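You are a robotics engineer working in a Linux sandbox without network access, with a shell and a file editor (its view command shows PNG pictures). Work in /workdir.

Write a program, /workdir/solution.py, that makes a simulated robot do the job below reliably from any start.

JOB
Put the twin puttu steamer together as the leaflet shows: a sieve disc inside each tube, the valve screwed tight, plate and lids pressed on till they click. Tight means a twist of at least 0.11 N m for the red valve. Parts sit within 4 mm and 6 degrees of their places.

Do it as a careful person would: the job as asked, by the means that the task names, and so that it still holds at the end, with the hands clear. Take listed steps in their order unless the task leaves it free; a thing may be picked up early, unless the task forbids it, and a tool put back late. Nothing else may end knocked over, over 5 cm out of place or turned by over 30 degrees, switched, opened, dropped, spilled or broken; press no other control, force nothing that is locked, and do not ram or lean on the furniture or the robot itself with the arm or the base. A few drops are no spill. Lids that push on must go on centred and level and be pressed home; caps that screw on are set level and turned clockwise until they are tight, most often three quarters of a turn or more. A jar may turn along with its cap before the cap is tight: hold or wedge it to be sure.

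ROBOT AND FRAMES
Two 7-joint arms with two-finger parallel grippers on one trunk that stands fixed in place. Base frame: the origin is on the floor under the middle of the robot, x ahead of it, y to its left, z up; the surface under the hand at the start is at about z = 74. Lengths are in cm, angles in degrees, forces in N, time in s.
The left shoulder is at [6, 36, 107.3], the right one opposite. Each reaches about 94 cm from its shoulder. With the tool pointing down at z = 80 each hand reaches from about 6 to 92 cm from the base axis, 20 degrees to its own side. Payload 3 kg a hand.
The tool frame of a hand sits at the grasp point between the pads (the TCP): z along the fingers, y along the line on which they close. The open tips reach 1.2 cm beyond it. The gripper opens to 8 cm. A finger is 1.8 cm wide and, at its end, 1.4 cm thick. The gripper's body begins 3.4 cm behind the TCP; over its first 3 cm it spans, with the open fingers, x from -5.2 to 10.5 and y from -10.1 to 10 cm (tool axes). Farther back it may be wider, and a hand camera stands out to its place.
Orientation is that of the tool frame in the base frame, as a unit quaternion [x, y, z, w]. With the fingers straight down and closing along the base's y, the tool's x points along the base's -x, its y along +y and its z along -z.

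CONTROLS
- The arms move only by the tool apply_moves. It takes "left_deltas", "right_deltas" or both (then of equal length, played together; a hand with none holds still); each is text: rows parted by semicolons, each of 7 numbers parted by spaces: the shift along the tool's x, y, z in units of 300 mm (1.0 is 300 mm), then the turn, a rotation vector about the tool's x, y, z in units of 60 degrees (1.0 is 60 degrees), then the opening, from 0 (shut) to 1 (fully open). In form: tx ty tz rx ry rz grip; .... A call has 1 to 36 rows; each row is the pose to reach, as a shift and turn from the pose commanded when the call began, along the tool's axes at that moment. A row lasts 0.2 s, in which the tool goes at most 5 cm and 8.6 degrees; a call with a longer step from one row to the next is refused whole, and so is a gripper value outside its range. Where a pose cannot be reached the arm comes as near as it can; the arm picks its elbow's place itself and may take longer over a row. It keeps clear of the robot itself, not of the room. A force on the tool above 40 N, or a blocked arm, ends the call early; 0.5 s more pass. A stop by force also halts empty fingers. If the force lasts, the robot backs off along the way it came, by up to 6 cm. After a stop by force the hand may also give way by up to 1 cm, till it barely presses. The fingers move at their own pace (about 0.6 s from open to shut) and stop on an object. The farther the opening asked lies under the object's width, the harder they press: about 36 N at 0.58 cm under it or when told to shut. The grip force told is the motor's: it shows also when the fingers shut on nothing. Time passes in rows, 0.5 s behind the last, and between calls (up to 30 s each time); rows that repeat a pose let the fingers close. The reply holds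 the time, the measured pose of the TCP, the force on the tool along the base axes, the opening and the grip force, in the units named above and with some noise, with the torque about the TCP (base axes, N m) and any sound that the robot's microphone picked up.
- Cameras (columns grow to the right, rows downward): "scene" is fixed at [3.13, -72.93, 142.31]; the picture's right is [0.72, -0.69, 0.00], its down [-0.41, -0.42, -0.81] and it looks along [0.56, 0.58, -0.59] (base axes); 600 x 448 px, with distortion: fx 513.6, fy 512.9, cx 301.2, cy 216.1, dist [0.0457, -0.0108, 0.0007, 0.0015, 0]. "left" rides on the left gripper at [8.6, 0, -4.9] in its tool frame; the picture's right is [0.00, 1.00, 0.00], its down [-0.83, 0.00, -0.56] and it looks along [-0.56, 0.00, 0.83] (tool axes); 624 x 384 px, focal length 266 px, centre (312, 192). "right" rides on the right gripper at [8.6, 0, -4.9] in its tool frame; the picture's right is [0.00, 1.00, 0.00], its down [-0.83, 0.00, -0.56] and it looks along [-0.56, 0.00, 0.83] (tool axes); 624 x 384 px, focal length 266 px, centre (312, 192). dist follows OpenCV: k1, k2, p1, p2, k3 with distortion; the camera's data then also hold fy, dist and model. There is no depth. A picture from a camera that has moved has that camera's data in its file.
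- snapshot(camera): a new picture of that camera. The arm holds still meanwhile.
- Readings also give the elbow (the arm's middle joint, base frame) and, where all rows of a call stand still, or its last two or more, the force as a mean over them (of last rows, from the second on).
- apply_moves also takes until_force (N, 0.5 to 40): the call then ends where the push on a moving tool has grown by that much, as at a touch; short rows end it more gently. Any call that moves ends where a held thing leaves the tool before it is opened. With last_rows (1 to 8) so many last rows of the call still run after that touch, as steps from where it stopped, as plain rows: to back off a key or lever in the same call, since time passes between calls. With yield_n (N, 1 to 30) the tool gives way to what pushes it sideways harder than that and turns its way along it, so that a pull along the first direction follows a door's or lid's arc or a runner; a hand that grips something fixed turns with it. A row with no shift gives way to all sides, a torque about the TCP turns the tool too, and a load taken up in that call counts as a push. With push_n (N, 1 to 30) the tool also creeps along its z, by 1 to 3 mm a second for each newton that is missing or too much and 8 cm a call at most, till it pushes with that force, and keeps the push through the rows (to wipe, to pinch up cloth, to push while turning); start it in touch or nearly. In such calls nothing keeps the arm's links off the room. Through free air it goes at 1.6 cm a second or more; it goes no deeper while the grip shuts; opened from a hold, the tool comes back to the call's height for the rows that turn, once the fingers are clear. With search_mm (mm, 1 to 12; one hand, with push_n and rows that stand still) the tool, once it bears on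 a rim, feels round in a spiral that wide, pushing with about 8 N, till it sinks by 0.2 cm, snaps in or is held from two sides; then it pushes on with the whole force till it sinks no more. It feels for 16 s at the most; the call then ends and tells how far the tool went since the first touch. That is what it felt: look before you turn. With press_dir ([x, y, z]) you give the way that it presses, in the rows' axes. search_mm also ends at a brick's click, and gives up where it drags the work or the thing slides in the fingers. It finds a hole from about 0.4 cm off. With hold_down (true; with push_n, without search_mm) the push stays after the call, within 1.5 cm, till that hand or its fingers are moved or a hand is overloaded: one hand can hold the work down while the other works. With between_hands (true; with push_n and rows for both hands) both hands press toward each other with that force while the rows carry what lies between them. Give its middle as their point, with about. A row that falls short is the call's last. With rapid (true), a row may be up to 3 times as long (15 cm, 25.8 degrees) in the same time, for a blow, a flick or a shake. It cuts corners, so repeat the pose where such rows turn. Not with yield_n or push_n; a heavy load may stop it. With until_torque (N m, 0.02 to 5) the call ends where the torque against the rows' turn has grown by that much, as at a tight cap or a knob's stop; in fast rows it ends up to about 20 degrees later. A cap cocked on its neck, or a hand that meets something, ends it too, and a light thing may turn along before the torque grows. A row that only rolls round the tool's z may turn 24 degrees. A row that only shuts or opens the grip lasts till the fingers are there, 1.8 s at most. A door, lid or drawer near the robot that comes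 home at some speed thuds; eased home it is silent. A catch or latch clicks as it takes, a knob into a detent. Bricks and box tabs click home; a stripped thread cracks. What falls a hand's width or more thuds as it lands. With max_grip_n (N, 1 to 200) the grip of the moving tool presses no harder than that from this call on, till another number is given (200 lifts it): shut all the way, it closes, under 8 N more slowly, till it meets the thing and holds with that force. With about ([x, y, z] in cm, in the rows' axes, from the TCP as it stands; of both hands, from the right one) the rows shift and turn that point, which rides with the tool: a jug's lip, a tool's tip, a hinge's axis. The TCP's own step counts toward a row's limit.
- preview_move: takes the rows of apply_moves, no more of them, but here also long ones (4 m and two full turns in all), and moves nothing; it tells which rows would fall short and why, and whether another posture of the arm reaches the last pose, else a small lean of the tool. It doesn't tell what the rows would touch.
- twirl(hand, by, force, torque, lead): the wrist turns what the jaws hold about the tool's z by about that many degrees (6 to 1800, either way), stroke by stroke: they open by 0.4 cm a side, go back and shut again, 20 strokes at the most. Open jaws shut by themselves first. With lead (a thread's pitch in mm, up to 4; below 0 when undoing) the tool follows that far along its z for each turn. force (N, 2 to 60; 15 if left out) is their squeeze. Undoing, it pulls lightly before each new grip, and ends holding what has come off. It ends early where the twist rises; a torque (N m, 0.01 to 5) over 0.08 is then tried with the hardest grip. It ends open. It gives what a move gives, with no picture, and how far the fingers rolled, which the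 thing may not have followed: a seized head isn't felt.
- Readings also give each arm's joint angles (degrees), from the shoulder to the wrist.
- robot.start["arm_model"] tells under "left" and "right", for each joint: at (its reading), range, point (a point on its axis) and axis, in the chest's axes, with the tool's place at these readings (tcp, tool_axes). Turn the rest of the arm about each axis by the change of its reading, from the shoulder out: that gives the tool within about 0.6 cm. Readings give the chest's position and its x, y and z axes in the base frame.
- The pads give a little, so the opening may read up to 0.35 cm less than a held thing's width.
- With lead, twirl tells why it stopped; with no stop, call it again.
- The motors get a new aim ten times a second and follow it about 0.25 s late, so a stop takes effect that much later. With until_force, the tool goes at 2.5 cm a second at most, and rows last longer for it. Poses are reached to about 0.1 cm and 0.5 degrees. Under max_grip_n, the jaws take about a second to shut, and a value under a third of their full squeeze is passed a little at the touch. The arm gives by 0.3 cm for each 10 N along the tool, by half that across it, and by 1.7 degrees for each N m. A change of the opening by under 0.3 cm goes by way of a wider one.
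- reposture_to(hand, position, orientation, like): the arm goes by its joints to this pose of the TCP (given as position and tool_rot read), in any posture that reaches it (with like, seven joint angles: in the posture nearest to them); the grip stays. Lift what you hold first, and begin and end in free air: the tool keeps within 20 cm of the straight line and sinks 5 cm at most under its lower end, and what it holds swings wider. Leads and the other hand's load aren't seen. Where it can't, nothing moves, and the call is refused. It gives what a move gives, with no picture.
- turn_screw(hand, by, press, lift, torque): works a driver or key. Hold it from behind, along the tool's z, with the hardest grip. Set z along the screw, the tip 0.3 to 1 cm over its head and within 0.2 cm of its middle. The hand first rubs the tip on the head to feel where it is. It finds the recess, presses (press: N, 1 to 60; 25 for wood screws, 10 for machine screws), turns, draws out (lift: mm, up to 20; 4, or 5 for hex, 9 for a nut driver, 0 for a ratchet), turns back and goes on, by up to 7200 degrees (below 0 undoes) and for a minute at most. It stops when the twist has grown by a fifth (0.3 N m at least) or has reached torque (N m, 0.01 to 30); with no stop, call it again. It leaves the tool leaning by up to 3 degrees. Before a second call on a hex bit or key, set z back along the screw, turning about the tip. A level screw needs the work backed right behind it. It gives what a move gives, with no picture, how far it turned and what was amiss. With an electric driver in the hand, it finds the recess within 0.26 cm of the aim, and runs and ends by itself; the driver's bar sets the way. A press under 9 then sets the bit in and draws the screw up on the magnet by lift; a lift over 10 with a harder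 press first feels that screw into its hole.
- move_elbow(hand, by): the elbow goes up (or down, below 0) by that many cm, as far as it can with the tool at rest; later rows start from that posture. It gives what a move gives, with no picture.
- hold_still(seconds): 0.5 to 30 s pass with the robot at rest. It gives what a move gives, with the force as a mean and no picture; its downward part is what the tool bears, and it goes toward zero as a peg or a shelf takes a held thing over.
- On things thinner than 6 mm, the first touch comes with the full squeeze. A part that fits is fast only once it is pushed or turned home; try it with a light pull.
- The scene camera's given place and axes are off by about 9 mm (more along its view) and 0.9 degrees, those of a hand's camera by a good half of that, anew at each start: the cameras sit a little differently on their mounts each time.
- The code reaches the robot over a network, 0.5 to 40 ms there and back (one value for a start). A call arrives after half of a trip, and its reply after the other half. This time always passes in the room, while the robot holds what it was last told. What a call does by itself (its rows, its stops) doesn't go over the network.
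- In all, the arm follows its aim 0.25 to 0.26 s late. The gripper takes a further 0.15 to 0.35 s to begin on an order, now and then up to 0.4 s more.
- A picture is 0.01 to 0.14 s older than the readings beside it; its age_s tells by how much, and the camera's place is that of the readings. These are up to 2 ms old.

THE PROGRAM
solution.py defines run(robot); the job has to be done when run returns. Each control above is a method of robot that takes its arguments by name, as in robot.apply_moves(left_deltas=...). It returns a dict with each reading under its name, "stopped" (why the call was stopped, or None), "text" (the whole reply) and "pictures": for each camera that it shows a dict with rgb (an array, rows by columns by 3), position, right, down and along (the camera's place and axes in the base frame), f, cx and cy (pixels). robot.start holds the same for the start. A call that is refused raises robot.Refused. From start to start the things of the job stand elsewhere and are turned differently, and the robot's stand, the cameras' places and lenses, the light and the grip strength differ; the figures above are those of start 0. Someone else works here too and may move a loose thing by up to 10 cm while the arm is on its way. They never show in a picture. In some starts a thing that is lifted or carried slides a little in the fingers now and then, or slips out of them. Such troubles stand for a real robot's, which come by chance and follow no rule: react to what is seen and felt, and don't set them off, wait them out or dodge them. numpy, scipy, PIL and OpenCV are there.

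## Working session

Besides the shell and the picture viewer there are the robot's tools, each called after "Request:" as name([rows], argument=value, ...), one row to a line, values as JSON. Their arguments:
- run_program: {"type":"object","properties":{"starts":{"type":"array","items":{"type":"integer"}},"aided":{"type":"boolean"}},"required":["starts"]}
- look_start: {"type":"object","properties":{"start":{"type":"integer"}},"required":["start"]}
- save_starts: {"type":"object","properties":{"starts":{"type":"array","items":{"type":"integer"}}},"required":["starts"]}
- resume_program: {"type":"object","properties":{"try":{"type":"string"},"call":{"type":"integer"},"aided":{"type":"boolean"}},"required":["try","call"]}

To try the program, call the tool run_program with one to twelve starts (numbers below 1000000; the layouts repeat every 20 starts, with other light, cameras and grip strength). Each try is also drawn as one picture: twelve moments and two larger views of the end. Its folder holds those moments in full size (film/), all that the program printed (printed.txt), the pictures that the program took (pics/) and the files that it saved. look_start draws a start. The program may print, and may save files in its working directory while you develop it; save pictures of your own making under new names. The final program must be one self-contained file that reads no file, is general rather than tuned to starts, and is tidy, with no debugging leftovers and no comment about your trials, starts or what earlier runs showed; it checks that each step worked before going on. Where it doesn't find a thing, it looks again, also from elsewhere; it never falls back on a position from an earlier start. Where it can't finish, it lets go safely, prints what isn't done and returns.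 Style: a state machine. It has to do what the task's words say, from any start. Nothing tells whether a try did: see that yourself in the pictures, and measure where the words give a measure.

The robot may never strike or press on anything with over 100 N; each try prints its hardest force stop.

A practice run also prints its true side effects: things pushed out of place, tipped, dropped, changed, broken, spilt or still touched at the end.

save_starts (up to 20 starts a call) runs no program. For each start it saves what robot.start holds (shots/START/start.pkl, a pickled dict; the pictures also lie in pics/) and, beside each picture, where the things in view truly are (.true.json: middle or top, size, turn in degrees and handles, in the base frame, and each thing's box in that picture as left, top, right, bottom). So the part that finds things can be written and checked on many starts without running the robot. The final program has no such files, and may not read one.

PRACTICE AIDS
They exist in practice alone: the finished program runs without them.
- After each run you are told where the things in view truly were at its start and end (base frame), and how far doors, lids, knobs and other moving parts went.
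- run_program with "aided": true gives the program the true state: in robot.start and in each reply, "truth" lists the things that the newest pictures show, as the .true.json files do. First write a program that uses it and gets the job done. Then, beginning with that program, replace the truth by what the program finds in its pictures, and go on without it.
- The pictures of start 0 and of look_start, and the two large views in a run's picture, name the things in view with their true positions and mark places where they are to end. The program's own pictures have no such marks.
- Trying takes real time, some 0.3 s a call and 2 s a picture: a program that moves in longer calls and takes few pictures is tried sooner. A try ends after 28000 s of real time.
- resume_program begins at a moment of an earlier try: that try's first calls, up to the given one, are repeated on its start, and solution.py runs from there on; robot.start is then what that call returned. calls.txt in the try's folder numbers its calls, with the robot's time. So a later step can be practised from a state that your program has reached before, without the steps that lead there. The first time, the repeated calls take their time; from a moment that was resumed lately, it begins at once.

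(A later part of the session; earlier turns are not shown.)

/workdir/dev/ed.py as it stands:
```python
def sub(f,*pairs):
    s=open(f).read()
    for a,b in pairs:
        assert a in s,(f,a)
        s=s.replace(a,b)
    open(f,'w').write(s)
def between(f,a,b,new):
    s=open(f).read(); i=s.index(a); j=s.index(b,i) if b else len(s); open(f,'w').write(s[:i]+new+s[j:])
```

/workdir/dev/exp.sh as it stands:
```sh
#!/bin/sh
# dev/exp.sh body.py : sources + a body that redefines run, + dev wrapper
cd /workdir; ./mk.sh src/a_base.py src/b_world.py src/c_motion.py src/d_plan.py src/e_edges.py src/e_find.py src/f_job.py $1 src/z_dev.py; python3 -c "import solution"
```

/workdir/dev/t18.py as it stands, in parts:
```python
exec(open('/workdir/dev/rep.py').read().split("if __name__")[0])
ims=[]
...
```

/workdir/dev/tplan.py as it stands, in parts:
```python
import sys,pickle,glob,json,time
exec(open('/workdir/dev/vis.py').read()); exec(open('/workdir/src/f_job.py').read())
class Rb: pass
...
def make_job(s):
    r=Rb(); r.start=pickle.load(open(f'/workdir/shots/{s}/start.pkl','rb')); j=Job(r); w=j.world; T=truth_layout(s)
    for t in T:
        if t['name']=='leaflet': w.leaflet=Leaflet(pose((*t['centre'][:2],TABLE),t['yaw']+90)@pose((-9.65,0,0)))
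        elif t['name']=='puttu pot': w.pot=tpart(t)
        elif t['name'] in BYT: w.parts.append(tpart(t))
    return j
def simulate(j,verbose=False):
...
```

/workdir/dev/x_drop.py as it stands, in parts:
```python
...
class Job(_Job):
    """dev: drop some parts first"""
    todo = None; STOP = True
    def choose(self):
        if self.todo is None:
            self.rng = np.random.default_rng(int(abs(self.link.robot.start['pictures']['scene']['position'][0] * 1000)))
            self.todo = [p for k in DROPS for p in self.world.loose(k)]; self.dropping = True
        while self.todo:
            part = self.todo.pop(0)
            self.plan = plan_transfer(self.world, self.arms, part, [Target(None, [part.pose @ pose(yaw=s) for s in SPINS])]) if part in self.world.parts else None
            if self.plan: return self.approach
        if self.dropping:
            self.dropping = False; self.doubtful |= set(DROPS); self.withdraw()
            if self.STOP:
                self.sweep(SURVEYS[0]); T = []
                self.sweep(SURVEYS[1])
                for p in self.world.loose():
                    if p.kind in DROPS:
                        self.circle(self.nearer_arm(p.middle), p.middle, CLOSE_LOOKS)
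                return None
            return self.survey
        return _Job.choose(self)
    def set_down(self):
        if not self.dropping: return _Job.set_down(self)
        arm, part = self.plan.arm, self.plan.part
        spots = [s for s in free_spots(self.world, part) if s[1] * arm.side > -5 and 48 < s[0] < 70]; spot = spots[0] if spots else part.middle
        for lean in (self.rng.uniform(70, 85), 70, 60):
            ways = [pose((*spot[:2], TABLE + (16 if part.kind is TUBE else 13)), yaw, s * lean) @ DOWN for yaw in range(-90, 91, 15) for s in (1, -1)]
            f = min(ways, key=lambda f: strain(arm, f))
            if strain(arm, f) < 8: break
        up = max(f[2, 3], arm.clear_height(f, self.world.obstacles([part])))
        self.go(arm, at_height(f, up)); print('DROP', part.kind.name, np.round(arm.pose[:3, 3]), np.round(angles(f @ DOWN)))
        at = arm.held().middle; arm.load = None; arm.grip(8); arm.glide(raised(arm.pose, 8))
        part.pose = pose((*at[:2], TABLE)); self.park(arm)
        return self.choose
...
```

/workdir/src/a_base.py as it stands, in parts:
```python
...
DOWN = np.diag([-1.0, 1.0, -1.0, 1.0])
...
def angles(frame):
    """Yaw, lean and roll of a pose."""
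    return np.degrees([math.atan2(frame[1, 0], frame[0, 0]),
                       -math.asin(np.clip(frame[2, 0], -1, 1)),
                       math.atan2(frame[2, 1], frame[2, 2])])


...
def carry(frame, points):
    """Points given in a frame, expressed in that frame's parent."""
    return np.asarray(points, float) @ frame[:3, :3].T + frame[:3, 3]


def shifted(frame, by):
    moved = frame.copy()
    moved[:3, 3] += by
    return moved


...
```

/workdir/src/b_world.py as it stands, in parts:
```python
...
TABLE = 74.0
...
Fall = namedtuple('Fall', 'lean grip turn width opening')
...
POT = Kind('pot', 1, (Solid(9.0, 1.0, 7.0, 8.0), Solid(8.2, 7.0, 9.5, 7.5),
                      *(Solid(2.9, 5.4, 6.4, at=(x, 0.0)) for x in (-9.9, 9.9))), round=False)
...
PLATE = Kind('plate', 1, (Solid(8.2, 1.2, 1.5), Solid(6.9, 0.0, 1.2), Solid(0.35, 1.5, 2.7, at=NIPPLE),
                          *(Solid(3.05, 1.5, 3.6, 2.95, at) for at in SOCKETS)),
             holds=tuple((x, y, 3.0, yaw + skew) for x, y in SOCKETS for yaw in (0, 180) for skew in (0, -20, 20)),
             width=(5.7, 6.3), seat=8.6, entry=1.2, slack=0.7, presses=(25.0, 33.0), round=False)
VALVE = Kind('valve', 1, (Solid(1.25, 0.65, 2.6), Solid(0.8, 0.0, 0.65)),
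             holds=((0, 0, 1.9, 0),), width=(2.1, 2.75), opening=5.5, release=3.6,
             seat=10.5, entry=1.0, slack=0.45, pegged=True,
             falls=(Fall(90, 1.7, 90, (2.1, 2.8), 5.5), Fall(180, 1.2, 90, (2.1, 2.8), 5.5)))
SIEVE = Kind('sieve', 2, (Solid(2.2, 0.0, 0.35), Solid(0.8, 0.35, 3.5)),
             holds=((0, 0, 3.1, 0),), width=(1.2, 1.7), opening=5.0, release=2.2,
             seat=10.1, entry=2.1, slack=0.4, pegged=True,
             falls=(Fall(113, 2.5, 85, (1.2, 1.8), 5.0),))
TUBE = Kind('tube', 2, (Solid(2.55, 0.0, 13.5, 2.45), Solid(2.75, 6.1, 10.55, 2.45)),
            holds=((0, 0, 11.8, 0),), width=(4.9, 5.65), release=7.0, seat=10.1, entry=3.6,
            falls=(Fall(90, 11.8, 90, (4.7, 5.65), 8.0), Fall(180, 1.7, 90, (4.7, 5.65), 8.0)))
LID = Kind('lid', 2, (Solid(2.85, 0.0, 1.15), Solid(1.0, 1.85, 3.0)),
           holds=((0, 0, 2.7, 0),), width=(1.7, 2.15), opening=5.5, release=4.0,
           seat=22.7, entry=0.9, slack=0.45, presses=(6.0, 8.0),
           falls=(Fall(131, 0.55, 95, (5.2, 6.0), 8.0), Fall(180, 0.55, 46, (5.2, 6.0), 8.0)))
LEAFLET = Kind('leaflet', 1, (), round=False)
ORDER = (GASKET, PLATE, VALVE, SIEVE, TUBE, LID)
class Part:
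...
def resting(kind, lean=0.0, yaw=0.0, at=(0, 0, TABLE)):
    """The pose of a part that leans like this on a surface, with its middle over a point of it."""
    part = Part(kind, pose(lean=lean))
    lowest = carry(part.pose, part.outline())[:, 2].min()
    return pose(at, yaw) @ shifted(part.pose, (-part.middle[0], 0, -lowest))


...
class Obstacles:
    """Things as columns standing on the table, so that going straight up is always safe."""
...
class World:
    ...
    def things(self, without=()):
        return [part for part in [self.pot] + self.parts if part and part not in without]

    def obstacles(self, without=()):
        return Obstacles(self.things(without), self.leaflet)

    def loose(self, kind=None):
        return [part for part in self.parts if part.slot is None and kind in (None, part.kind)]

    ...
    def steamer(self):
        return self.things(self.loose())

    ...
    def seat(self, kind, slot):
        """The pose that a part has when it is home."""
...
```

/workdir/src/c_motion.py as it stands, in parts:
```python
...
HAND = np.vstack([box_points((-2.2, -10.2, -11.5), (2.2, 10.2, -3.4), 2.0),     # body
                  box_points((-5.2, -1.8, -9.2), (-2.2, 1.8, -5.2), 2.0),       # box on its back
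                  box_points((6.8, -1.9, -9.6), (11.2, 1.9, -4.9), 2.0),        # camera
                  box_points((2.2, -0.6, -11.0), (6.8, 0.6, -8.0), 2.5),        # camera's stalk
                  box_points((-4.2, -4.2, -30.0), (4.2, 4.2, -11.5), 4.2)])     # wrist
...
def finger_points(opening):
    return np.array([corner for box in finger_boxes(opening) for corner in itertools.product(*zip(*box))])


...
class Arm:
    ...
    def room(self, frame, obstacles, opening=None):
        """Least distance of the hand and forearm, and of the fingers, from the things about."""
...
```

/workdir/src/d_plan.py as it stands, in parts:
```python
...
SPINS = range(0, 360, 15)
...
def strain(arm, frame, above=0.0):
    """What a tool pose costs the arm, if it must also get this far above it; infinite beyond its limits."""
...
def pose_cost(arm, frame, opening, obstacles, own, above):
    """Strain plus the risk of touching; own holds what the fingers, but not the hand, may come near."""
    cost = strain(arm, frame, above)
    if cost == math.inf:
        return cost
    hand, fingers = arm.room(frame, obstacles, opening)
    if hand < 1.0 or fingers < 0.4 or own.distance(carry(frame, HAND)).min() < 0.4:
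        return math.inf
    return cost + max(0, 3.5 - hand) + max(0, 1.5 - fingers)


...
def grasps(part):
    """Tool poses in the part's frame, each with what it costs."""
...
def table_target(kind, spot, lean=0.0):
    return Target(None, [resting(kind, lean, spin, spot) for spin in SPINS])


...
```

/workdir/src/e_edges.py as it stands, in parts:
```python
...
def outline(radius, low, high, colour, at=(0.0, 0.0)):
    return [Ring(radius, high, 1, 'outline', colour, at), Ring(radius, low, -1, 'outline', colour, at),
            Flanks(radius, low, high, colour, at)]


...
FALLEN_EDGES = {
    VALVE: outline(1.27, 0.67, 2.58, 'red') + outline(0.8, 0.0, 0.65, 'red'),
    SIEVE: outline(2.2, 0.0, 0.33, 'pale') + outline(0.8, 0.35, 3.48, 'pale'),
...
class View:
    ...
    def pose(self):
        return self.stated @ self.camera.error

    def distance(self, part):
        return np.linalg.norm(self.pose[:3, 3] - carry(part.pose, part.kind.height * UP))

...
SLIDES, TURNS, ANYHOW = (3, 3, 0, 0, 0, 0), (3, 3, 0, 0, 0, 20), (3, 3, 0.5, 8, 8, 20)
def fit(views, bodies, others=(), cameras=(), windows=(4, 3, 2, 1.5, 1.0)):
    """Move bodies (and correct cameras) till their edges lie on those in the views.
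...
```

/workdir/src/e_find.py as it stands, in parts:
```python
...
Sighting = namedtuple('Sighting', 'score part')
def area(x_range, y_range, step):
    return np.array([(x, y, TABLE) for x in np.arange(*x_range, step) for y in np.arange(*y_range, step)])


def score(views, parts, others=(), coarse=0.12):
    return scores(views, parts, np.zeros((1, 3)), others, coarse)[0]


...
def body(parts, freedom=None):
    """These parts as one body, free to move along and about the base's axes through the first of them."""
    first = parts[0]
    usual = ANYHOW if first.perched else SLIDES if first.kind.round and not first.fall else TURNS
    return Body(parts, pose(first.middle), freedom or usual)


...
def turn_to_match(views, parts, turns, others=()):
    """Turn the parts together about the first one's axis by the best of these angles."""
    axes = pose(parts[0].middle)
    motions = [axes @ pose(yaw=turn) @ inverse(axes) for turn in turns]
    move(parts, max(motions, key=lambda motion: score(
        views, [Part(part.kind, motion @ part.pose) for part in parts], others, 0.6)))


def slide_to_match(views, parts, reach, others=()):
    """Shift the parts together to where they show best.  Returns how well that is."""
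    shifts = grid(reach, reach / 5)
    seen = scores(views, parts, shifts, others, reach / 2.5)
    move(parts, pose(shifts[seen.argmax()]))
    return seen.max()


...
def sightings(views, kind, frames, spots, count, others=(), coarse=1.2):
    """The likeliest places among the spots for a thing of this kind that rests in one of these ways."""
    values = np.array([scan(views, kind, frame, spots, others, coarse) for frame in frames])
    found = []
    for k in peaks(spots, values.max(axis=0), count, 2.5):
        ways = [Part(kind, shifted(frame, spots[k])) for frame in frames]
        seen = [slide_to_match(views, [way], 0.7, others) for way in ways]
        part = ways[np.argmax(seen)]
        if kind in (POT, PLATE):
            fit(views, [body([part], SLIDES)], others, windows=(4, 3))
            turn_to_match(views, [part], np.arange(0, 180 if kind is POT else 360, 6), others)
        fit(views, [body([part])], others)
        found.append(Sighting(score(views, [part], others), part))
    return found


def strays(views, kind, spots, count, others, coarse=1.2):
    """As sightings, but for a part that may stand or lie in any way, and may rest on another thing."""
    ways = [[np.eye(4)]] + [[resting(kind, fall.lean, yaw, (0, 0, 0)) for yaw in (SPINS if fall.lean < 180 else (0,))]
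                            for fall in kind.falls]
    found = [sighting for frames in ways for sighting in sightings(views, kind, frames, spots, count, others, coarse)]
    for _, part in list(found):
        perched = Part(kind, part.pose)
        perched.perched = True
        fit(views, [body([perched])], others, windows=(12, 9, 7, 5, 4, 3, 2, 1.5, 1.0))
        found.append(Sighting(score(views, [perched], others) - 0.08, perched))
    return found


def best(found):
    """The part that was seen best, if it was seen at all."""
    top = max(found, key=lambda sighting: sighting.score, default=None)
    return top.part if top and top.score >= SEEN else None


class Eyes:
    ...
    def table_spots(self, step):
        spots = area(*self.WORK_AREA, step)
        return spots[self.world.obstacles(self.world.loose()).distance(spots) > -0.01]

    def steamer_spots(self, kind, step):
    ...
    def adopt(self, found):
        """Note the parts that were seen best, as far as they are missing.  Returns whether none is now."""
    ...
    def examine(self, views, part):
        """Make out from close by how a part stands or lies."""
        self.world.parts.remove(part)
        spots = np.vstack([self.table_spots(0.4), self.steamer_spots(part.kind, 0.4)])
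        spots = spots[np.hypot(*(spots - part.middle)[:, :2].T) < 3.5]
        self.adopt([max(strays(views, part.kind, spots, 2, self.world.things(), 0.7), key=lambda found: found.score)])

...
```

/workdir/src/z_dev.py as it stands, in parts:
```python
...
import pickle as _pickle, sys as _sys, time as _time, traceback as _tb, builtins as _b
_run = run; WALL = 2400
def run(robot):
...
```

View /workdir/view/m.png

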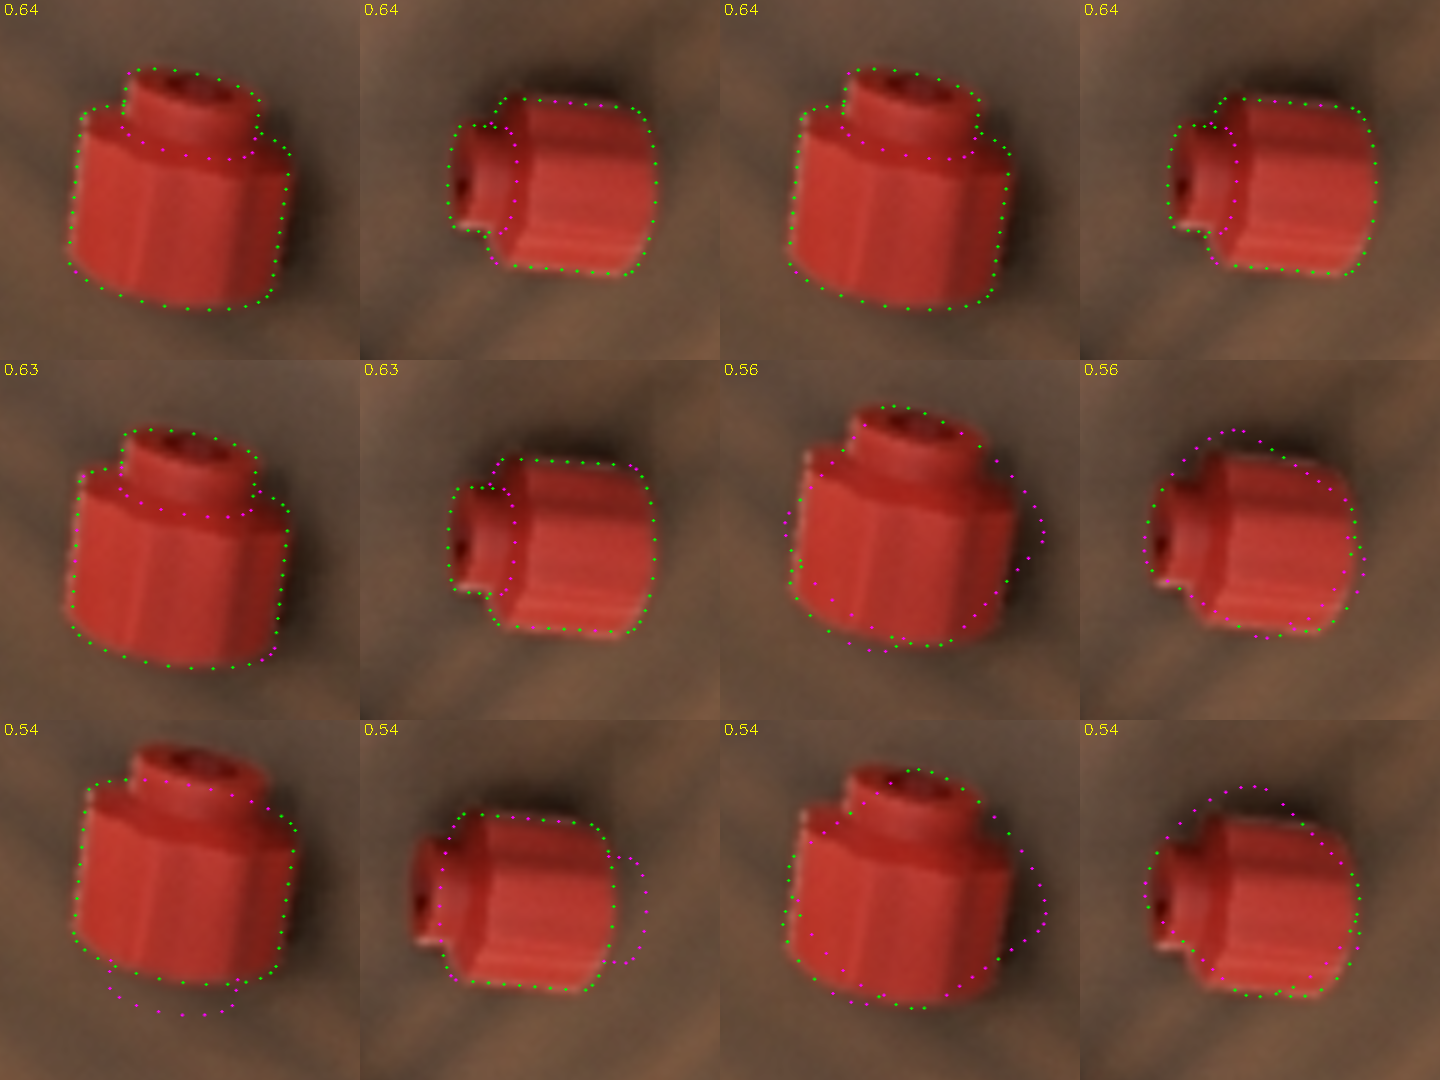

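```bash
cd /workdir; python3 - <<'E'
import sys; sys.path.insert(0,'dev')
from ed import *
between('src/e_find.py',"        ways = [Part(kind, shifted(frame, spots[k]))","def strays(",'''        ways = [Part(kind, shifted(frame, spots[k])) for frame in frames]
        ways.sort(key=lambda way: -slide_to_match(views, [way], 0.7, others))
        for part in ways[:4]:
            if kind in (POT, PLATE):
                fit(views, [body([part], SLIDES)], others, windows=(4, 3))
                turn_to_match(views, [part], np.arange(0, 180 if kind is POT else 360, 6), others)
            fit(views, [body([part])], others)
        found.append(max(Sighting(score(views, [part], others), part) for part in ways[:4]))
    return found


''')
sub('src/e_find.py',("found.append(max(Sighting(score(views, [part], others), part) for part in ways[:4]))","found.append(clearest(Sighting(score(views, [part], others), part) for part in ways[:4]))"),
('''def best(found):
    """The part that was seen best, if it was seen at all."""
    top = max(found, key=lambda sighting: sighting.score, default=None)
''','''def clearest(found):
    return max(found, key=lambda sighting: sighting.score, default=None)


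def best(found):
    """The part that was seen best, if it was seen at all."""
    top = clearest(found)
'''),
("self.adopt([max(strays(views, part.kind, spots, 2, self.world.things(), 0.7), key=lambda found: found.score)])","self.adopt([clearest(strays(views, part.kind, spots, 2, self.world.things(), 0.7))])"),
('''        spots = area(*self.WORK_AREA, step)
        return spots[self.world.obstacles(self.world.loose()).distance(spots) > -0.01]
''','''        spots, leaflet = area(*self.WORK_AREA, step), self.world.leaflet
        spots = spots[Obstacles(self.world.steamer()).distance(spots) > -0.5]
        return spots[leaflet.distance(spots) > 1.2] if leaflet else spots
'''))
sub('src/e_edges.py',("outline(0.8, 0.0, 0.65, 'red'),","outline(0.8, 0.0, 0.65, 'red')[1:],"))
E
(python3 dev/t18.py 024_start60 024_start68 > /tmp/a.txt 2>&1 & python3 dev/t18.py 024_start72 024_start74 > /tmp/b.txt 2>&1; wait); cat /tmp/a.txt /tmp/b.txt | grep -v "True$" | grep -v "tilt 0  False\|tube.*\]"
cat > dev/t20.py <<'E'
exec(open('/workdir/dev/vis.py').read()); exec(open('/workdir/dev/tplan.py').read().split("if __name__")[0])
rng=np.random.default_rng(int(sys.argv[1]))
for n in range(int(sys.argv[2])):
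  for kind in (TUBE,LID,SIEVE,VALVE):
    for fall in kind.falls:
        s=int(rng.integers(20)); j=make_job(s); w=j.world
        for k in ORDER[:ORDER.index(kind)]:
            for slot,p in enumerate(w.loose(k)): p.pose=w.seat(k,slot); p.slot=slot
        j.tight=kind is not VALVE
        p=w.loose(kind)[0]
        if kind.count==2: q=w.loose(kind)[1]; q.pose=w.seat(kind,1); q.slot=1
        for _ in range(50):
            at=p.middle+(*rng.uniform(-8,8,2),0); at[2]=TABLE
            if w.obstacles([p]).distance(at[None])[0]>max(kind.radius,kind.height/2)+1: break
        yaw=rng.uniform(0,360); p.pose=resting(kind,fall.lean,yaw,at); t0=time.time()
        o=simulate(j); n0=[i for i,x in enumerate(o) if x.startswith(kind.name[0]+':') or 'FAIL' in x]
        print(s,kind.name,fall.lean,np.round(at[:2]),'yaw %.0f'%yaw,'%.0fs'%(time.time()-t0),' | '.join(o[:n0[0]+1] if n0 else o),flush=True)
E
```

```text
    lid 0.67 [ 56.9 -16.5  75.9] tilt 131  False
024_start60 strays 80s
    lid 0.79 [ 56.8 -16.6  75.9] tilt 131  False
024_start60 examined 97s
    lid 0.85 [ 66.4 -36.   75.5] tilt 180  False
    lid 0.46 [ 66.2 -35.7  77.8] tilt 6 perched False
    lid 0.43 [ 86.7 -22.2  75.9] tilt 131  False
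    lid 0.38 [ 88.6 -24.6  73.8] tilt 132 perched False
    sieve 0.65 [65.5 42.5 75.5] tilt 113  False
    sieve 0.38 [ 86.5 -22.3  75.5] tilt 113  False
024_start68 strays 131s
   sieve disc [64.8, 88.5, 1.4] 112 -> (array([  0.73, -46.  ,  74.08]), 113, np.False_)
   sieve disc [65.4, 42.6, 75.4] 113 -> (array([ 0.13, -0.1 ,  0.08]), 113, np.False_)
   red valve [62.7, 28.4, 75.2] 90 -> (array([ 0.17, -0.1 ,  0.1 ]), 0, np.False_)
    valve 0.74 [62.7 28.3 75.2] tilt 90  False
    lid 0.89 [ 66.4 -35.9  75.5] tilt 180  False
    sieve 0.67 [65.4 42.5 75.5] tilt 113  False
024_start68 examined 140s
   sieve disc [64.8, 88.5, 1.4] 112 -> (array([  0.64, -46.01,  74.08]), 113, np.False_)
   sieve disc [65.4, 42.6, 75.4] 113 -> (array([ 0.04, -0.11,  0.08]), 113, np.False_)
   red valve [62.7, 28.4, 75.2] 90 -> (array([-0.03, -0.12,  0.05]), 90, np.False_)
    sieve 0.65 [63.   7.  75.5] tilt 113  False
024_start72 strays 80s
   sieve disc [62.8, 7.1, 75.4] 112 -> (array([ 0.15, -0.12,  0.08]), 113, np.False_)
   red valve [70.9, 27.1, 75.2] 90 -> (array([-0.15, -0.48,  0.1 ]), 0, np.False_)
    lid 0.82 [ 68.4 -33.3  76.1] tilt 15 perched False
    valve 0.64 [71.  27.  75.2] tilt 90  False
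    sieve 0.72 [62.9  7.  75.5] tilt 113  False
024_start72 examined 94s
   sieve disc [62.8, 7.1, 75.4] 112 -> (array([ 0.1 , -0.15,  0.08]), 113, np.False_)
   red valve [70.9, 27.1, 75.2] 90 -> (array([ 0.11, -0.08,  0.05]), 90, np.False_)
    sieve 0.76 [ 69.2 -12.6  75.5] tilt 113  False
024_start74 strays 91s
   sieve disc [69.3, -12.6, 75.4] 113 -> (array([-0.11, -0.  ,  0.08]), 113, np.False_)
    lid 0.83 [ 62.6 -16.4  76.5] tilt 19 perched False
    sieve 0.80 [ 69.2 -12.6  75.5] tilt 113  False
024_start74 examined 104s
   sieve disc [69.3, -12.6, 75.4] 113 -> (array([-0.12, -0.03,  0.08]), 113, np.False_)
```

```bash
cd /workdir; (timeout 500 python3 dev/t20.py 1 4 > /tmp/a.txt 2>&1 & timeout 500 python3 dev/t20.py 2 4 > /tmp/b.txt 2>&1; wait); cat /tmp/a.txt /tmp/b.txt | sort -k2,3
```

```text
10 tube 180 [ 53. -19.] yaw 48 15s ASIDE t:r 75 c3.1 (9s) | ASIDE t:l -0 c0.9 | t:l 12 c1.8
5 tube 180 [ 53. -43.] yaw 68 11s ASIDE t:r 75 c2.6 (6s) | ASIDE t:l -0 c1.1 (4s) | t:l -0 c0.6
16 tube 90 [35.  7.] yaw 33 6s ASIDE t:l -0 c1.0 (5s) | t:r -0 c0.5
9 tube 90 [39.  1.] yaw 147 4s ASIDE t:l -0 c0.2 | t:l -0 c1.7
```

```bash
cd /workdir; cat > dev/t21.py <<'E'
exec(open('/workdir/dev/vis.py').read()); exec(open('/workdir/dev/tplan.py').read().split("if __name__")[0])
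j=make_job(0); arm=j.arms[0]
def low(f,op): return carry(f,HAND)[:,2].min()-TABLE, carry(f,finger_points(op))[:,2].min()-TABLE
for kind in (TUBE,LID,SIEVE,VALVE):
    for fall in kind.falls:
        p=Part(kind,resting(kind,fall.lean,0,(55,20,74))); out={}
        for g,c in grasps(p):
            if low(p.pose@g,fall.opening)[0]<1: continue
            ok=[t for t in range(0,min(fall.lean,130)+1,5) if low(resting(kind,fall.lean-t,0,(55,20,74))@g,0)[0]>=1 and low(resting(kind,fall.lean-t,0,(55,20,74))@g,0)[1]>0]
            a=angles(p.pose@g@DOWN); out[(round(a[0]),round(a[1]))]=(ok[-1] if ok else None,round(float((p.pose@g)[2,3]-74),1))
        print(kind.name,fall.lean,out)
E
python3 dev/t21.py
```

```text
tube 90 {(0, 0): (85, 2.8), (0, -25): (50, 2.8), (0, -15): (70, 2.8), (0, -5): (80, 2.8), (0, 5): (90, 2.8), (0, 15): (90, 2.8), (0, 25): (90, 2.8), (0, 35): (90, 2.8), (0, 45): (90, 2.8), (0, 55): (90, 2.8), (180, 0): (90, 2.8), (180, -25): (90, 2.8), (180, -15): (90, 2.8), (180, -5): (90, 2.8), (180, 5): (90, 2.8), (180, 15): (85, 2.8), (180, 25): (75, 2.8), (180, 35): (65, 2.8), (180, 45): (55, 2.8), (180, 55): (40, 2.8)}
tube 180 {(0, 0): (55, 11.8), (0, -35): (40, 11.8), (0, -25): (45, 11.8), (0, -15): (50, 11.8), (0, -5): (55, 11.8), (0, 5): (60, 11.8), (0, 15): (65, 11.8), (0, 25): (70, 11.8), (0, 35): (75, 11.8), (0, 45): (80, 11.8), (0, 55): (85, 11.8), (0, 65): (95, 11.8), (0, 75): (105, 11.8), (180, 0): (75, 11.8), (180, -35): (90, 11.8), (180, -25): (85, 11.8), (180, -15): (80, 11.8), (180, -5): (75, 11.8), (180, 5): (75, 11.8), (180, 15): (70, 11.8), (180, 25): (65, 11.8), (180, 35): (60, 11.8), (180, 45): (50, 11.8), (180, 55): (40, 11.8), (180, 65): (35, 11.8), (180, 75): (25, 11.8)}
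lid 131 {(0, 0): (30, 2.5), (0, -25): (5, 2.5), (0, -15): (15, 2.5), (0, -5): (25, 2.5), (0, 5): (35, 2.5), (0, 15): (45, 2.5), (0, 25): (55, 2.5), (0, 35): (65, 2.5), (0, 45): (75, 2.5), (0, 55): (85, 2.5), (180, 0): (55, 2.5), (180, -25): (80, 2.5), (180, -15): (70, 2.5), (180, -5): (60, 2.5), (180, 5): (50, 2.5), (180, 15): (40, 2.5), (180, 25): (30, 2.5), (180, 35): (25, 2.5), (180, 45): (10, 2.5), (180, 55): (0, 2.5)}
lid 180 {(0, 0): (30, 2.5), (0, -25): (5, 2.5), (0, -15): (15, 2.5), (0, -5): (25, 2.5), (0, 5): (35, 2.5), (0, 15): (45, 2.5), (0, 25): (55, 2.5), (0, 35): (65, 2.5), (0, 45): (75, 2.5), (0, 55): (85, 2.5), (180, 0): (55, 2.5), (180, -25): (80, 2.5), (180, -15): (75, 2.5), (180, -5): (60, 2.5), (180, 5): (50, 2.5), (180, 15): (40, 2.5), (180, 25): (30, 2.5), (180, 35): (20, 2.5), (180, 45): (10, 2.5), (180, 55): (0, 2.5)}
sieve 113 {(0, 0): (30, 1.4), (0, -25): (0, 1.7), (0, -15): (10, 1.6), (0, -5): (25, 1.5), (0, 5): (35, 1.5), (0, 15): (45, 1.6), (0, 25): (60, 1.7), (0, 35): (70, 1.7), (0, 45): (75, 1.7), (180, 0): (60, 1.4), (180, -25): (85, 1.7), (180, -15): (75, 1.6), (180, -5): (65, 1.5), (180, 5): (55, 1.5), (180, 15): (45, 1.6), (180, 25): (35, 1.7), (180, 35): (20, 1.7), (180, 45): (5, 1.7)}
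valve 90 {(0, 0): (25, 1.4), (0, -25): (0, 1.7), (0, -15): (10, 1.6), (0, -5): (20, 1.5), (0, 5): (30, 1.5), (0, 15): (40, 1.6), (0, 25): (50, 1.7), (0, 35): (60, 1.7), (0, 45): (70, 1.7), (180, 0): (50, 1.4), (180, -25): (75, 1.7), (180, -15): (65, 1.6), (180, -5): (55, 1.5), (180, 5): (45, 1.5), (180, 15): (35, 1.6), (180, 25): (25, 1.7), (180, 35): (15, 1.7), (180, 45): (5, 1.7)}
valve 180 {(0, 0): (25, 1.4), (0, -25): (0, 1.7), (0, -15): (10, 1.6), (0, -5): (20, 1.5), (0, 5): (30, 1.5), (0, 15): (40, 1.6), (0, 25): (50, 1.7), (0, 35): (60, 1.7), (0, 45): (70, 1.7), (180, 0): (50, 1.4), (180, -25): (70, 1.7), (180, -15): (65, 1.6), (180, -5): (55, 1.5), (180, 5): (45, 1.5), (180, 15): (35, 1.6), (180, 25): (25, 1.7), (180, 35): (15, 1.7), (180, 45): (5, 1.7)}
```

```bash
cd /workdir; python3 - <<'E'
import sys; sys.path.insert(0,'dev')
from ed import *
sub('src/b_world.py',("Fall(90, 1.7, 90, (2.1, 2.8), 5.5), Fall(180, 1.2, 90,","Fall(90, 1.7, 70, (2.1, 2.8), 5.5), Fall(180, 1.7, 60,"),("Fall(113, 2.5, 85,","Fall(113, 2.5, 68,"),("Fall(131, 0.55, 95,","Fall(131, 0.55, 74,"),("Fall(180, 0.55, 46,","Fall(180, 0.55, 49,"))
sub('src/d_plan.py',('''    cost = strain(arm, frame, above)
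    if cost == math.inf:
        return cost
    hand, fingers = arm.room(frame, obstacles, opening)
    if hand < 1.0 or fingers < 0.4 or own.distance(carry(frame, HAND)).min() < 0.4:
        return math.inf
''','''    points = carry(frame, HAND)
    cost = strain(arm, frame, above) if points[:, 2].min() > TABLE + 1.0 else math.inf
    if cost == math.inf:
        return cost
    hand, fingers = arm.room(frame, obstacles, opening)
    if hand < 1.0 or fingers < 0.4 or own.distance(points).min() < 0.4:
        return math.inf
'''),("resting(kind, lean, spin, spot) for spin in SPINS]","resting(kind, lean, spin, spot) for spin in SPINS[::2]]"))
E
(timeout 500 python3 dev/t20.py 1 4 > /tmp/a.txt 2>&1 & timeout 500 python3 dev/t20.py 2 4 > /tmp/b.txt 2>&1; wait); cat /tmp/a.txt /tmp/b.txt | sort -k2,3
```

```text
0 lid 131 [ 52. -38.] yaw 261 1s ASIDE l:r 55 c5.4 | l:r -0 c0.1
15 lid 131 [ 61. -29.] yaw 21 1s ASIDE l:r 55 c4.9 | l:r -0 c0.2
17 lid 131 [ 50. -41.] yaw 202 1s ASIDE l:r -25 c5.0 | l:r -0 c1.3
19 lid 131 [ 64. -24.] yaw 41 1s ASIDE l:r 45 c4.9 | l:r -0 c0.1
4 lid 131 [ 70. -39.] yaw 310 1s ASIDE l:r -25 c4.8 | l:r -0 c0.2
6 lid 131 [ 35. -36.] yaw 9 1s ASIDE l:r 55 c4.5 | l:r -0 c0.2
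7 lid 131 [ 42. -42.] yaw 270 1s ASIDE l:r 55 c5.1 | l:r -0 c0.1
9 lid 131 [ 56. -48.] yaw 184 1s ASIDE l:r -25 c4.4 | l:r -0 c0.1
1 lid 180 [ 29. -27.] yaw 241 3s ASIDE l:l -15 c1.3 | ASIDE l:l -25 c5.9 | l:l -0 c0.1
10 lid 180 [ 36. -23.] yaw 228 4s ASIDE l:r 35 c1.5 | ASIDE l:r 55 c4.5 | l:r -0 c0.2
10 lid 180 [ 37. -32.] yaw 18 3s ASIDE l:r -15 c2.1 | ASIDE l:r -25 c11.6 | l:r -0 c1.3
17 lid 180 [ 57. -37.] yaw 298 3s ASIDE l:r -15 c0.5 | ASIDE l:r -25 c8.6 | l:r -0 c0.1
19 lid 180 [ 64. -21.] yaw 246 4s ASIDE l:r -15 c0.8 | ASIDE l:r -25 c4.0 | l:r -0 c0.1
3 lid 180 [ 44. -19.] yaw 36 3s ASIDE l:l -15 c0.7 | ASIDE l:l -25 c4.0 | l:l -0 c0.4
4 lid 180 [ 76. -38.] yaw 299 3s ASIDE l:r -15 c0.6 | ASIDE l:r -25 c3.9 | l:r -0 c0.1
8 lid 180 [ 59. -60.] yaw 353 3s ASIDE l:r -15 c0.7 | ASIDE l:r -25 c9.1 | l:r -0 c1.3
13 sieve 113 [55. 16.] yaw 196 3s ASIDE s:r -25 c4.6 | s:r 45 c2.1
14 sieve 113 [62. 35.] yaw 100 3s ASIDE s:l -15 c2.8 | s:l -21 c3.7
15 sieve 113 [83. 28.] yaw 289 3s ASIDE s:l -5 c12.0 | s:l 45 c2.4
18 sieve 113 [43. 23.] yaw 246 3s ASIDE s:r -15 c3.5 | s:l 45 c3.1
19 sieve 113 [61. 53.] yaw 188 4s ASIDE s:l -15 c2.0 | s:l -20 c4.1
5 sieve 113 [77. -8.] yaw 181 18s ASIDE s:r -5 c5.7 (15s) | ASIDE s:l -15 c3.0 | s:l -20 c4.2
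8 sieve 113 [80. 29.] yaw 122 3s ASIDE s:l -15 c3.4 | s:l 45 c1.1
9 sieve 113 [76. 35.] yaw 277 3s ASIDE s:l 35 c4.5 | s:l 21 c3.7
0 tube 180 [ 58. -28.] yaw 174 5s ASIDE t:r 75 c3.2 | ASIDE t:l -0 c0.9 | t:l -0 c1.8
10 tube 180 [ 52. -20.] yaw 38 7s ASIDE t:r 75 c3.0 | ASIDE t:l -0 c0.9 | t:l 12 c1.8
10 tube 180 [ 53. -19.] yaw 48 9s ASIDE t:r 75 c3.1 (5s) | ASIDE t:l -0 c0.9 | t:l 12 c1.8
16 tube 180 [42.  0.] yaw 71 6s ASIDE t:r 75 c3.1 (4s) | ASIDE t:l -0 c1.0 | t:l -0 c1.7
17 tube 180 [ 56. -26.] yaw 94 6s ASIDE t:r 75 c3.0 | ASIDE t:l -0 c1.0 | t:l -0 c1.9
19 tube 180 [ 59. -30.] yaw 146 5s ASIDE t:r 75 c3.4 | ASIDE t:r 25 c2.4 | t:r -0 c0.2
5 tube 180 [ 44. -49.] yaw 4 5s ASIDE t:r 75 c2.8 | ASIDE t:l -0 c1.1 | t:l -0 c0.6
5 tube 180 [ 53. -43.] yaw 68 6s ASIDE t:r 75 c2.8 | ASIDE t:l -0 c1.0 | t:l -0 c0.6
10 tube 90 [ 59. -25.] yaw 38 13s ASIDE t:r -15 c3.8 (10s) | ASIDE t:r 15 c3.9 | t:r -0 c0.7
12 tube 90 [ 46. -11.] yaw 334 3s ASIDE t:r -5 c1.6 | t:l -0 c0.9
16 tube 90 [35.  7.] yaw 33 4s ASIDE t:l -0 c1.1 | t:r -0 c0.5
16 tube 90 [41. -3.] yaw 143 2s ASIDE t:l -0 c0.2 | t:l -0 c2.6
18 tube 90 [68. -7.] yaw 301 2s ASIDE t:r -5 c2.1 | t:r -0 c1.0
2 tube 90 [70. -4.] yaw 190 2s ASIDE t:l 5 c2.3 | t:r -0 c0.4
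6 tube 90 [ 51. -10.] yaw 213 5s ASIDE t:r -0 c0.3 | t:r -0 c0.7
9 tube 90 [39.  1.] yaw 147 3s ASIDE t:l -0 c0.2 | t:l -0 c1.7
0 valve 180 [37. 12.] yaw 103 5s ASIDE v:r -15 c2.9 | FAIL found no way to do the next step
10 valve 180 [39. 37.] yaw 323 3s ASIDE v:l 45 c3.7 | FAIL found no way to do the next step
11 valve 180 [78. 28.] yaw 115 3s ASIDE v:l -15 c2.3 | FAIL found no way to do the next step
15 valve 180 [63. 18.] yaw 114 4s ASIDE v:l 45 c4.0 | FAIL found no way to do the next step
17 valve 180 [72. 38.] yaw 82 3s ASIDE v:l -15 c2.4 | FAIL found no way to do the next step
3 valve 180 [62. 29.] yaw 275 3s ASIDE v:l -15 c3.4 | FAIL found no way to do the next step
3 valve 180 [74. 33.] yaw 99 4s ASIDE v:l -15 c3.1 | FAIL found no way to do the next step
5 valve 180 [79. 26.] yaw 221 8s ASIDE v:l -15 c2.6 | FAIL found no way to do the next step
12 valve 90 [58. 28.] yaw 159 1s ASIDE v:l -25 c5.2 | v:l 7 c3.4
15 valve 90 [64. 13.] yaw 14 27s FAIL found no way to do the next step
17 valve 90 [67. 36.] yaw 23 5s ASIDE v:l -25 c6.0 | v:l -20 c1.0
17 valve 90 [80. 27.] yaw 92 4s ASIDE v:l -25 c5.8 | v:l -20 c1.0
19 valve 90 [63. 42.] yaw 186 1s ASIDE v:l -25 c4.5 | v:l -7 c2.3
7 valve 90 [41. 24.] yaw 310 6s ASIDE v:r 45 c6.5 | v:l 19 c0.8
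8 valve 90 [48. 22.] yaw 125 6s ASIDE v:l -25 c6.2 | v:r 19 c0.7
9 valve 90 [58. 40.] yaw 207 1s ASIDE v:l -25 c5.7 | v:l -7 c2.3
```

```bash
cd /workdir; python3 - <<'E'
import sys; sys.path.insert(0,'dev')
from ed import *
sub('dev/x_drop.py',("STOP = True","STOP = False"),("for p in self.world.loose(k)]","for p in self.world.loose(k)[:1]]"),("s[1] * arm.side > -5 and 48","35 > s[1] * arm.side > -5 and 48"))
sub('src/z_dev.py',("WALL = 2400","WALL = 3600"))
E
dev/exp.sh dev/x_drop.py
```

```text
(no output)
```

Request:
run_program(starts=[62,64,67,71,73,75], aided=true)

```text
start 62: the program ran to its end; ended at 737 s after 258 calls; force stops 0; side effects: pt valve is still touched; picture: runs/025_start62/film.png
truly, at the start (base frame, cm): puttu pot middle [43.1, -10.2, 78.7], turned 36.0 degrees; orange gasket middle [73.8, -25.2, 74.8], turned -90.0 degrees; sieve disc middle [76.5, -11.2, 75.8], turned 127.0 degrees; puttu tube middle [63.5, 3.7, 80.7], turned -98.0 degrees; sieve disc middle [62.1, 38.0, 75.8], turned -80.0 degrees; puttu tube middle [68.1, -46.0, 80.7], turned 38.0 degrees; socket plate middle [64.6, 20.4, 75.8], turned 88.0 degrees; red valve middle [82.2, 31.7, 75.3], turned 55.0 degrees; tube lid middle [42.4, -38.9, 75.5], turned -56.0 degrees; tube lid middle [53.2, -32.6, 75.5], turned -6.0 degrees
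truly, at the end (base frame, cm): puttu pot middle [43.1, -10.1, 78.7], turned 37.0 degrees; orange gasket middle [43.1, -10.0, 83.0], turned -113.0 degrees; sieve disc middle [76.5, -11.3, 75.8], turned 128.0 degrees; puttu tube middle [63.5, 3.7, 80.7], turned -98.0 degrees; sieve disc middle [62.1, 38.0, 75.8], turned -80.0 degrees; puttu tube middle [68.8, -7.4, 76.8], turned -168.0 degrees; socket plate middle [43.1, -10.1, 84.4], turned 36.0 degrees; red valve middle [66.2, 19.4, 88.3], turned 79.0 degrees; tube lid middle [42.4, -38.9, 75.5], turned -56.0 degrees; tube lid middle [62.9, -35.9, 75.8], turned 159.0 degrees; leaflet middle [91.2, -3.7, 87.3], turned -90.0 degrees

start 64: the program ran to its end; ended at 2129 s after 752 calls; force stops 0; side effects: none; picture: runs/025_start64/film.png
truly, at the start (base frame, cm): puttu pot middle [63.8, -0.3, 78.7], turned 178.0 degrees; orange gasket middle [73.4, -24.5, 74.8], turned -86.0 degrees; sieve disc middle [83.0, 25.1, 75.8], turned -160.0 degrees; puttu tube middle [40.9, -3.5, 80.7], turned -5.0 degrees; sieve disc middle [42.4, 5.8, 75.8], turned 69.0 degrees; puttu tube middle [58.4, -23.4, 80.7], turned -180.0 degrees; socket plate middle [60.6, 23.1, 75.8], turned 163.0 degrees; red valve middle [54.3, 38.7, 75.3], turned -62.0 degrees; tube lid middle [69.8, -40.2, 75.5], turned 132.0 degrees; tube lid middle [52.9, -39.0, 75.5], turned 160.0 degrees
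truly, at the end (base frame, cm): puttu pot middle [64.1, -0.5, 78.7], turned 175.0 degrees; orange gasket middle [64.1, -0.5, 83.0], turned -59.0 degrees; sieve disc middle [71.6, 35.2, 75.4], turned -77.0 degrees; puttu tube middle [42.2, -12.2, 76.8], turned 75.0 degrees; sieve disc middle [67.8, -0.8, 85.9], turned 109.0 degrees; puttu tube middle [58.4, -23.4, 80.7], turned -180.0 degrees; socket plate middle [64.1, -0.5, 84.4], turned -4.0 degrees; red valve middle [63.6, -6.3, 85.5], turned 66.0 degrees; tube lid middle [56.7, -30.9, 75.5], turned 123.0 degrees; tube lid middle [52.9, -39.0, 75.5], turned 160.0 degrees; leaflet middle [89.2, -1.8, 87.3], turned -86.0 degrees

start 67: the program ran to its end; ended at 1853 s after 626 calls; force stops 0; side effects: none; picture: runs/025_start67/film.png
truly, at the start (base frame, cm): puttu pot middle [53.6, 2.6, 78.7], turned -17.0 degrees; orange gasket middle [73.6, -21.4, 74.8], turned -87.0 degrees; sieve disc middle [72.4, 1.9, 75.8], turned -138.0 degrees; puttu tube middle [71.7, -35.1, 80.7], turned -72.0 degrees; sieve disc middle [71.1, 30.0, 75.8], turned -27.0 degrees; puttu tube middle [57.8, -31.3, 80.7], turned 107.0 degrees; socket plate middle [85.8, 37.1, 75.8], turned -16.0 degrees; red valve middle [47.5, 18.5, 75.3], turned -105.0 degrees; tube lid middle [47.1, -37.7, 75.5], turned 113.0 degrees; tube lid middle [50.8, -16.6, 75.5], turned 11.0 degrees; leaflet middle [90.0, 0.8, 87.3], turned -87.0 degrees
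truly, at the end (base frame, cm): puttu pot middle [53.7, 2.0, 78.7], turned -19.0 degrees; orange gasket middle [53.8, 2.0, 83.0], turned -73.0 degrees; sieve disc middle [50.2, 3.4, 85.9], turned -39.0 degrees; puttu tube middle [63.2, -13.7, 76.7], turned -3.0 degrees; sieve disc middle [57.3, 0.6, 85.9], turned -51.0 degrees; puttu tube middle [50.2, 3.4, 90.9], turned 141.0 degrees; socket plate middle [53.7, 2.0, 84.4], turned -21.0 degrees; red valve middle [51.7, -3.4, 85.5], turned 126.0 degrees; tube lid middle [47.1, -37.7, 75.5], turned 113.0 degrees; tube lid middle [66.9, -5.3, 75.8], turned 15.0 degrees

start 71: the program ran to its end; ended at 852 s after 354 calls; force stops 0; side effects: none; picture: runs/025_start71/film.png
truly, at the start (base frame, cm): puttu pot middle [55.7, 7.7, 78.7], turned -175.0 degrees; orange gasket middle [75.1, -23.9, 74.7], turned 6.0 degrees; sieve disc middle [82.9, 21.6, 75.8], turned -94.0 degrees; puttu tube middle [63.9, -7.9, 80.7], turned -94.0 degrees; sieve disc middle [81.2, 3.3, 75.8], turned -9.0 degrees; puttu tube middle [53.3, -21.4, 80.7], turned -30.0 degrees; socket plate middle [67.8, 45.2, 75.8], turned 44.0 degrees; red valve middle [72.2, 23.5, 75.3], turned -60.0 degrees; tube lid middle [60.1, -43.2, 75.5], turned -78.0 degrees; tube lid middle [77.6, -42.3, 75.5], turned -22.0 degrees
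truly, at the end (base frame, cm): puttu pot middle [55.9, 7.4, 78.7], turned -178.0 degrees; sieve disc middle [59.7, 7.5, 85.9], turned -107.0 degrees; puttu tube middle [59.7, 7.6, 90.9], turned -85.0 degrees; sieve disc middle [52.1, 7.2, 85.9], turned 7.0 degrees; puttu tube middle [39.4, -30.2, 76.8], turned -78.0 degrees; socket plate middle [55.9, 7.4, 84.4], turned 2.0 degrees; red valve middle [56.1, 1.6, 85.5], turned 21.0 degrees; tube lid middle [60.1, -43.2, 75.5], turned -78.0 degrees; tube lid middle [77.6, -42.3, 75.5], turned -22.0 degrees

start 73: the program ran to its end; ended at 1970 s after 642 calls; force stops 0; side effects: none; picture: runs/025_start73/film.png
truly, at the start (base frame, cm): puttu pot middle [64.8, -1.8, 78.7], turned -94.0 degrees; orange gasket middle [66.8, -33.0, 74.7], turned 75.0 degrees; sieve disc middle [49.8, 18.9, 75.8], turned -176.0 degrees; puttu tube middle [43.4, -2.2, 80.7], turned -89.0 degrees; sieve disc middle [67.8, 17.9, 75.8], turned 111.0 degrees; puttu tube middle [63.2, -57.4, 80.7], turned -150.0 degrees; socket plate middle [53.9, 34.7, 75.8], turned -47.0 degrees; red valve middle [43.5, 4.6, 75.3], turned 51.0 degrees; tube lid middle [41.2, -42.2, 75.5], turned 64.0 degrees; leaflet middle [88.4, 0.1, 87.3], turned -92.0 degrees
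truly, at the end (base frame, cm): puttu pot middle [64.7, -2.3, 78.7], turned -96.0 degrees; orange gasket middle [64.7, -2.3, 83.0], turned 100.0 degrees; sieve disc middle [64.3, -6.1, 85.9], turned 152.0 degrees; puttu tube middle [29.5, 9.0, 76.8], turned 21.0 degrees; sieve disc middle [77.7, 13.9, 75.4], turned -171.0 degrees; puttu tube middle [63.2, -57.4, 80.7], turned -150.0 degrees; socket plate middle [64.7, -2.3, 84.4], turned -97.0 degrees; red valve middle [59.0, -1.6, 85.5], turned 168.0 degrees; tube lid middle [55.9, -16.1, 75.8], turned 162.0 degrees; leaflet middle [88.4, 0.1, 87.3], turned -92.0 degrees

start 75: the program ran to its end; ended at 1637 s after 618 calls; force stops 0; side effects: none; picture: runs/025_start75/film.png
truly, at the start (base frame, cm): puttu pot middle [60.0, 0.0, 78.7], turned -90.0 degrees; orange gasket middle [72.4, -31.3, 74.8], turned -81.0 degrees; sieve disc middle [78.0, 33.4, 75.8], turned 37.0 degrees; puttu tube middle [39.5, 4.5, 80.7], turned 164.0 degrees; sieve disc middle [55.1, 39.4, 75.8], turned 140.0 degrees; puttu tube middle [38.7, -11.8, 80.7], turned -123.0 degrees; socket plate middle [49.4, 22.4, 75.8], turned -88.0 degrees; red valve middle [68.5, 19.7, 75.3], turned -87.0 degrees; tube lid middle [55.5, -22.8, 75.5], turned 10.0 degrees; tube lid middle [53.8, -40.7, 75.5], turned -51.0 degrees
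truly, at the end (base frame, cm): puttu pot middle [59.8, -0.5, 78.7], turned -93.0 degrees; orange gasket middle [59.7, -0.4, 83.0], turned -54.0 degrees; puttu tube middle [59.6, -4.2, 90.9], turned 176.0 degrees; puttu tube middle [60.1, 3.3, 90.9], turned 108.0 degrees; socket plate middle [59.8, -0.5, 84.4], turned -94.0 degrees; red valve middle [54.0, -0.1, 85.5], turned -82.0 degrees; tube lid middle [59.6, -4.2, 98.3], turned -23.0 degrees; tube lid middle [60.1, 3.3, 98.3], turned -85.0 degrees
```

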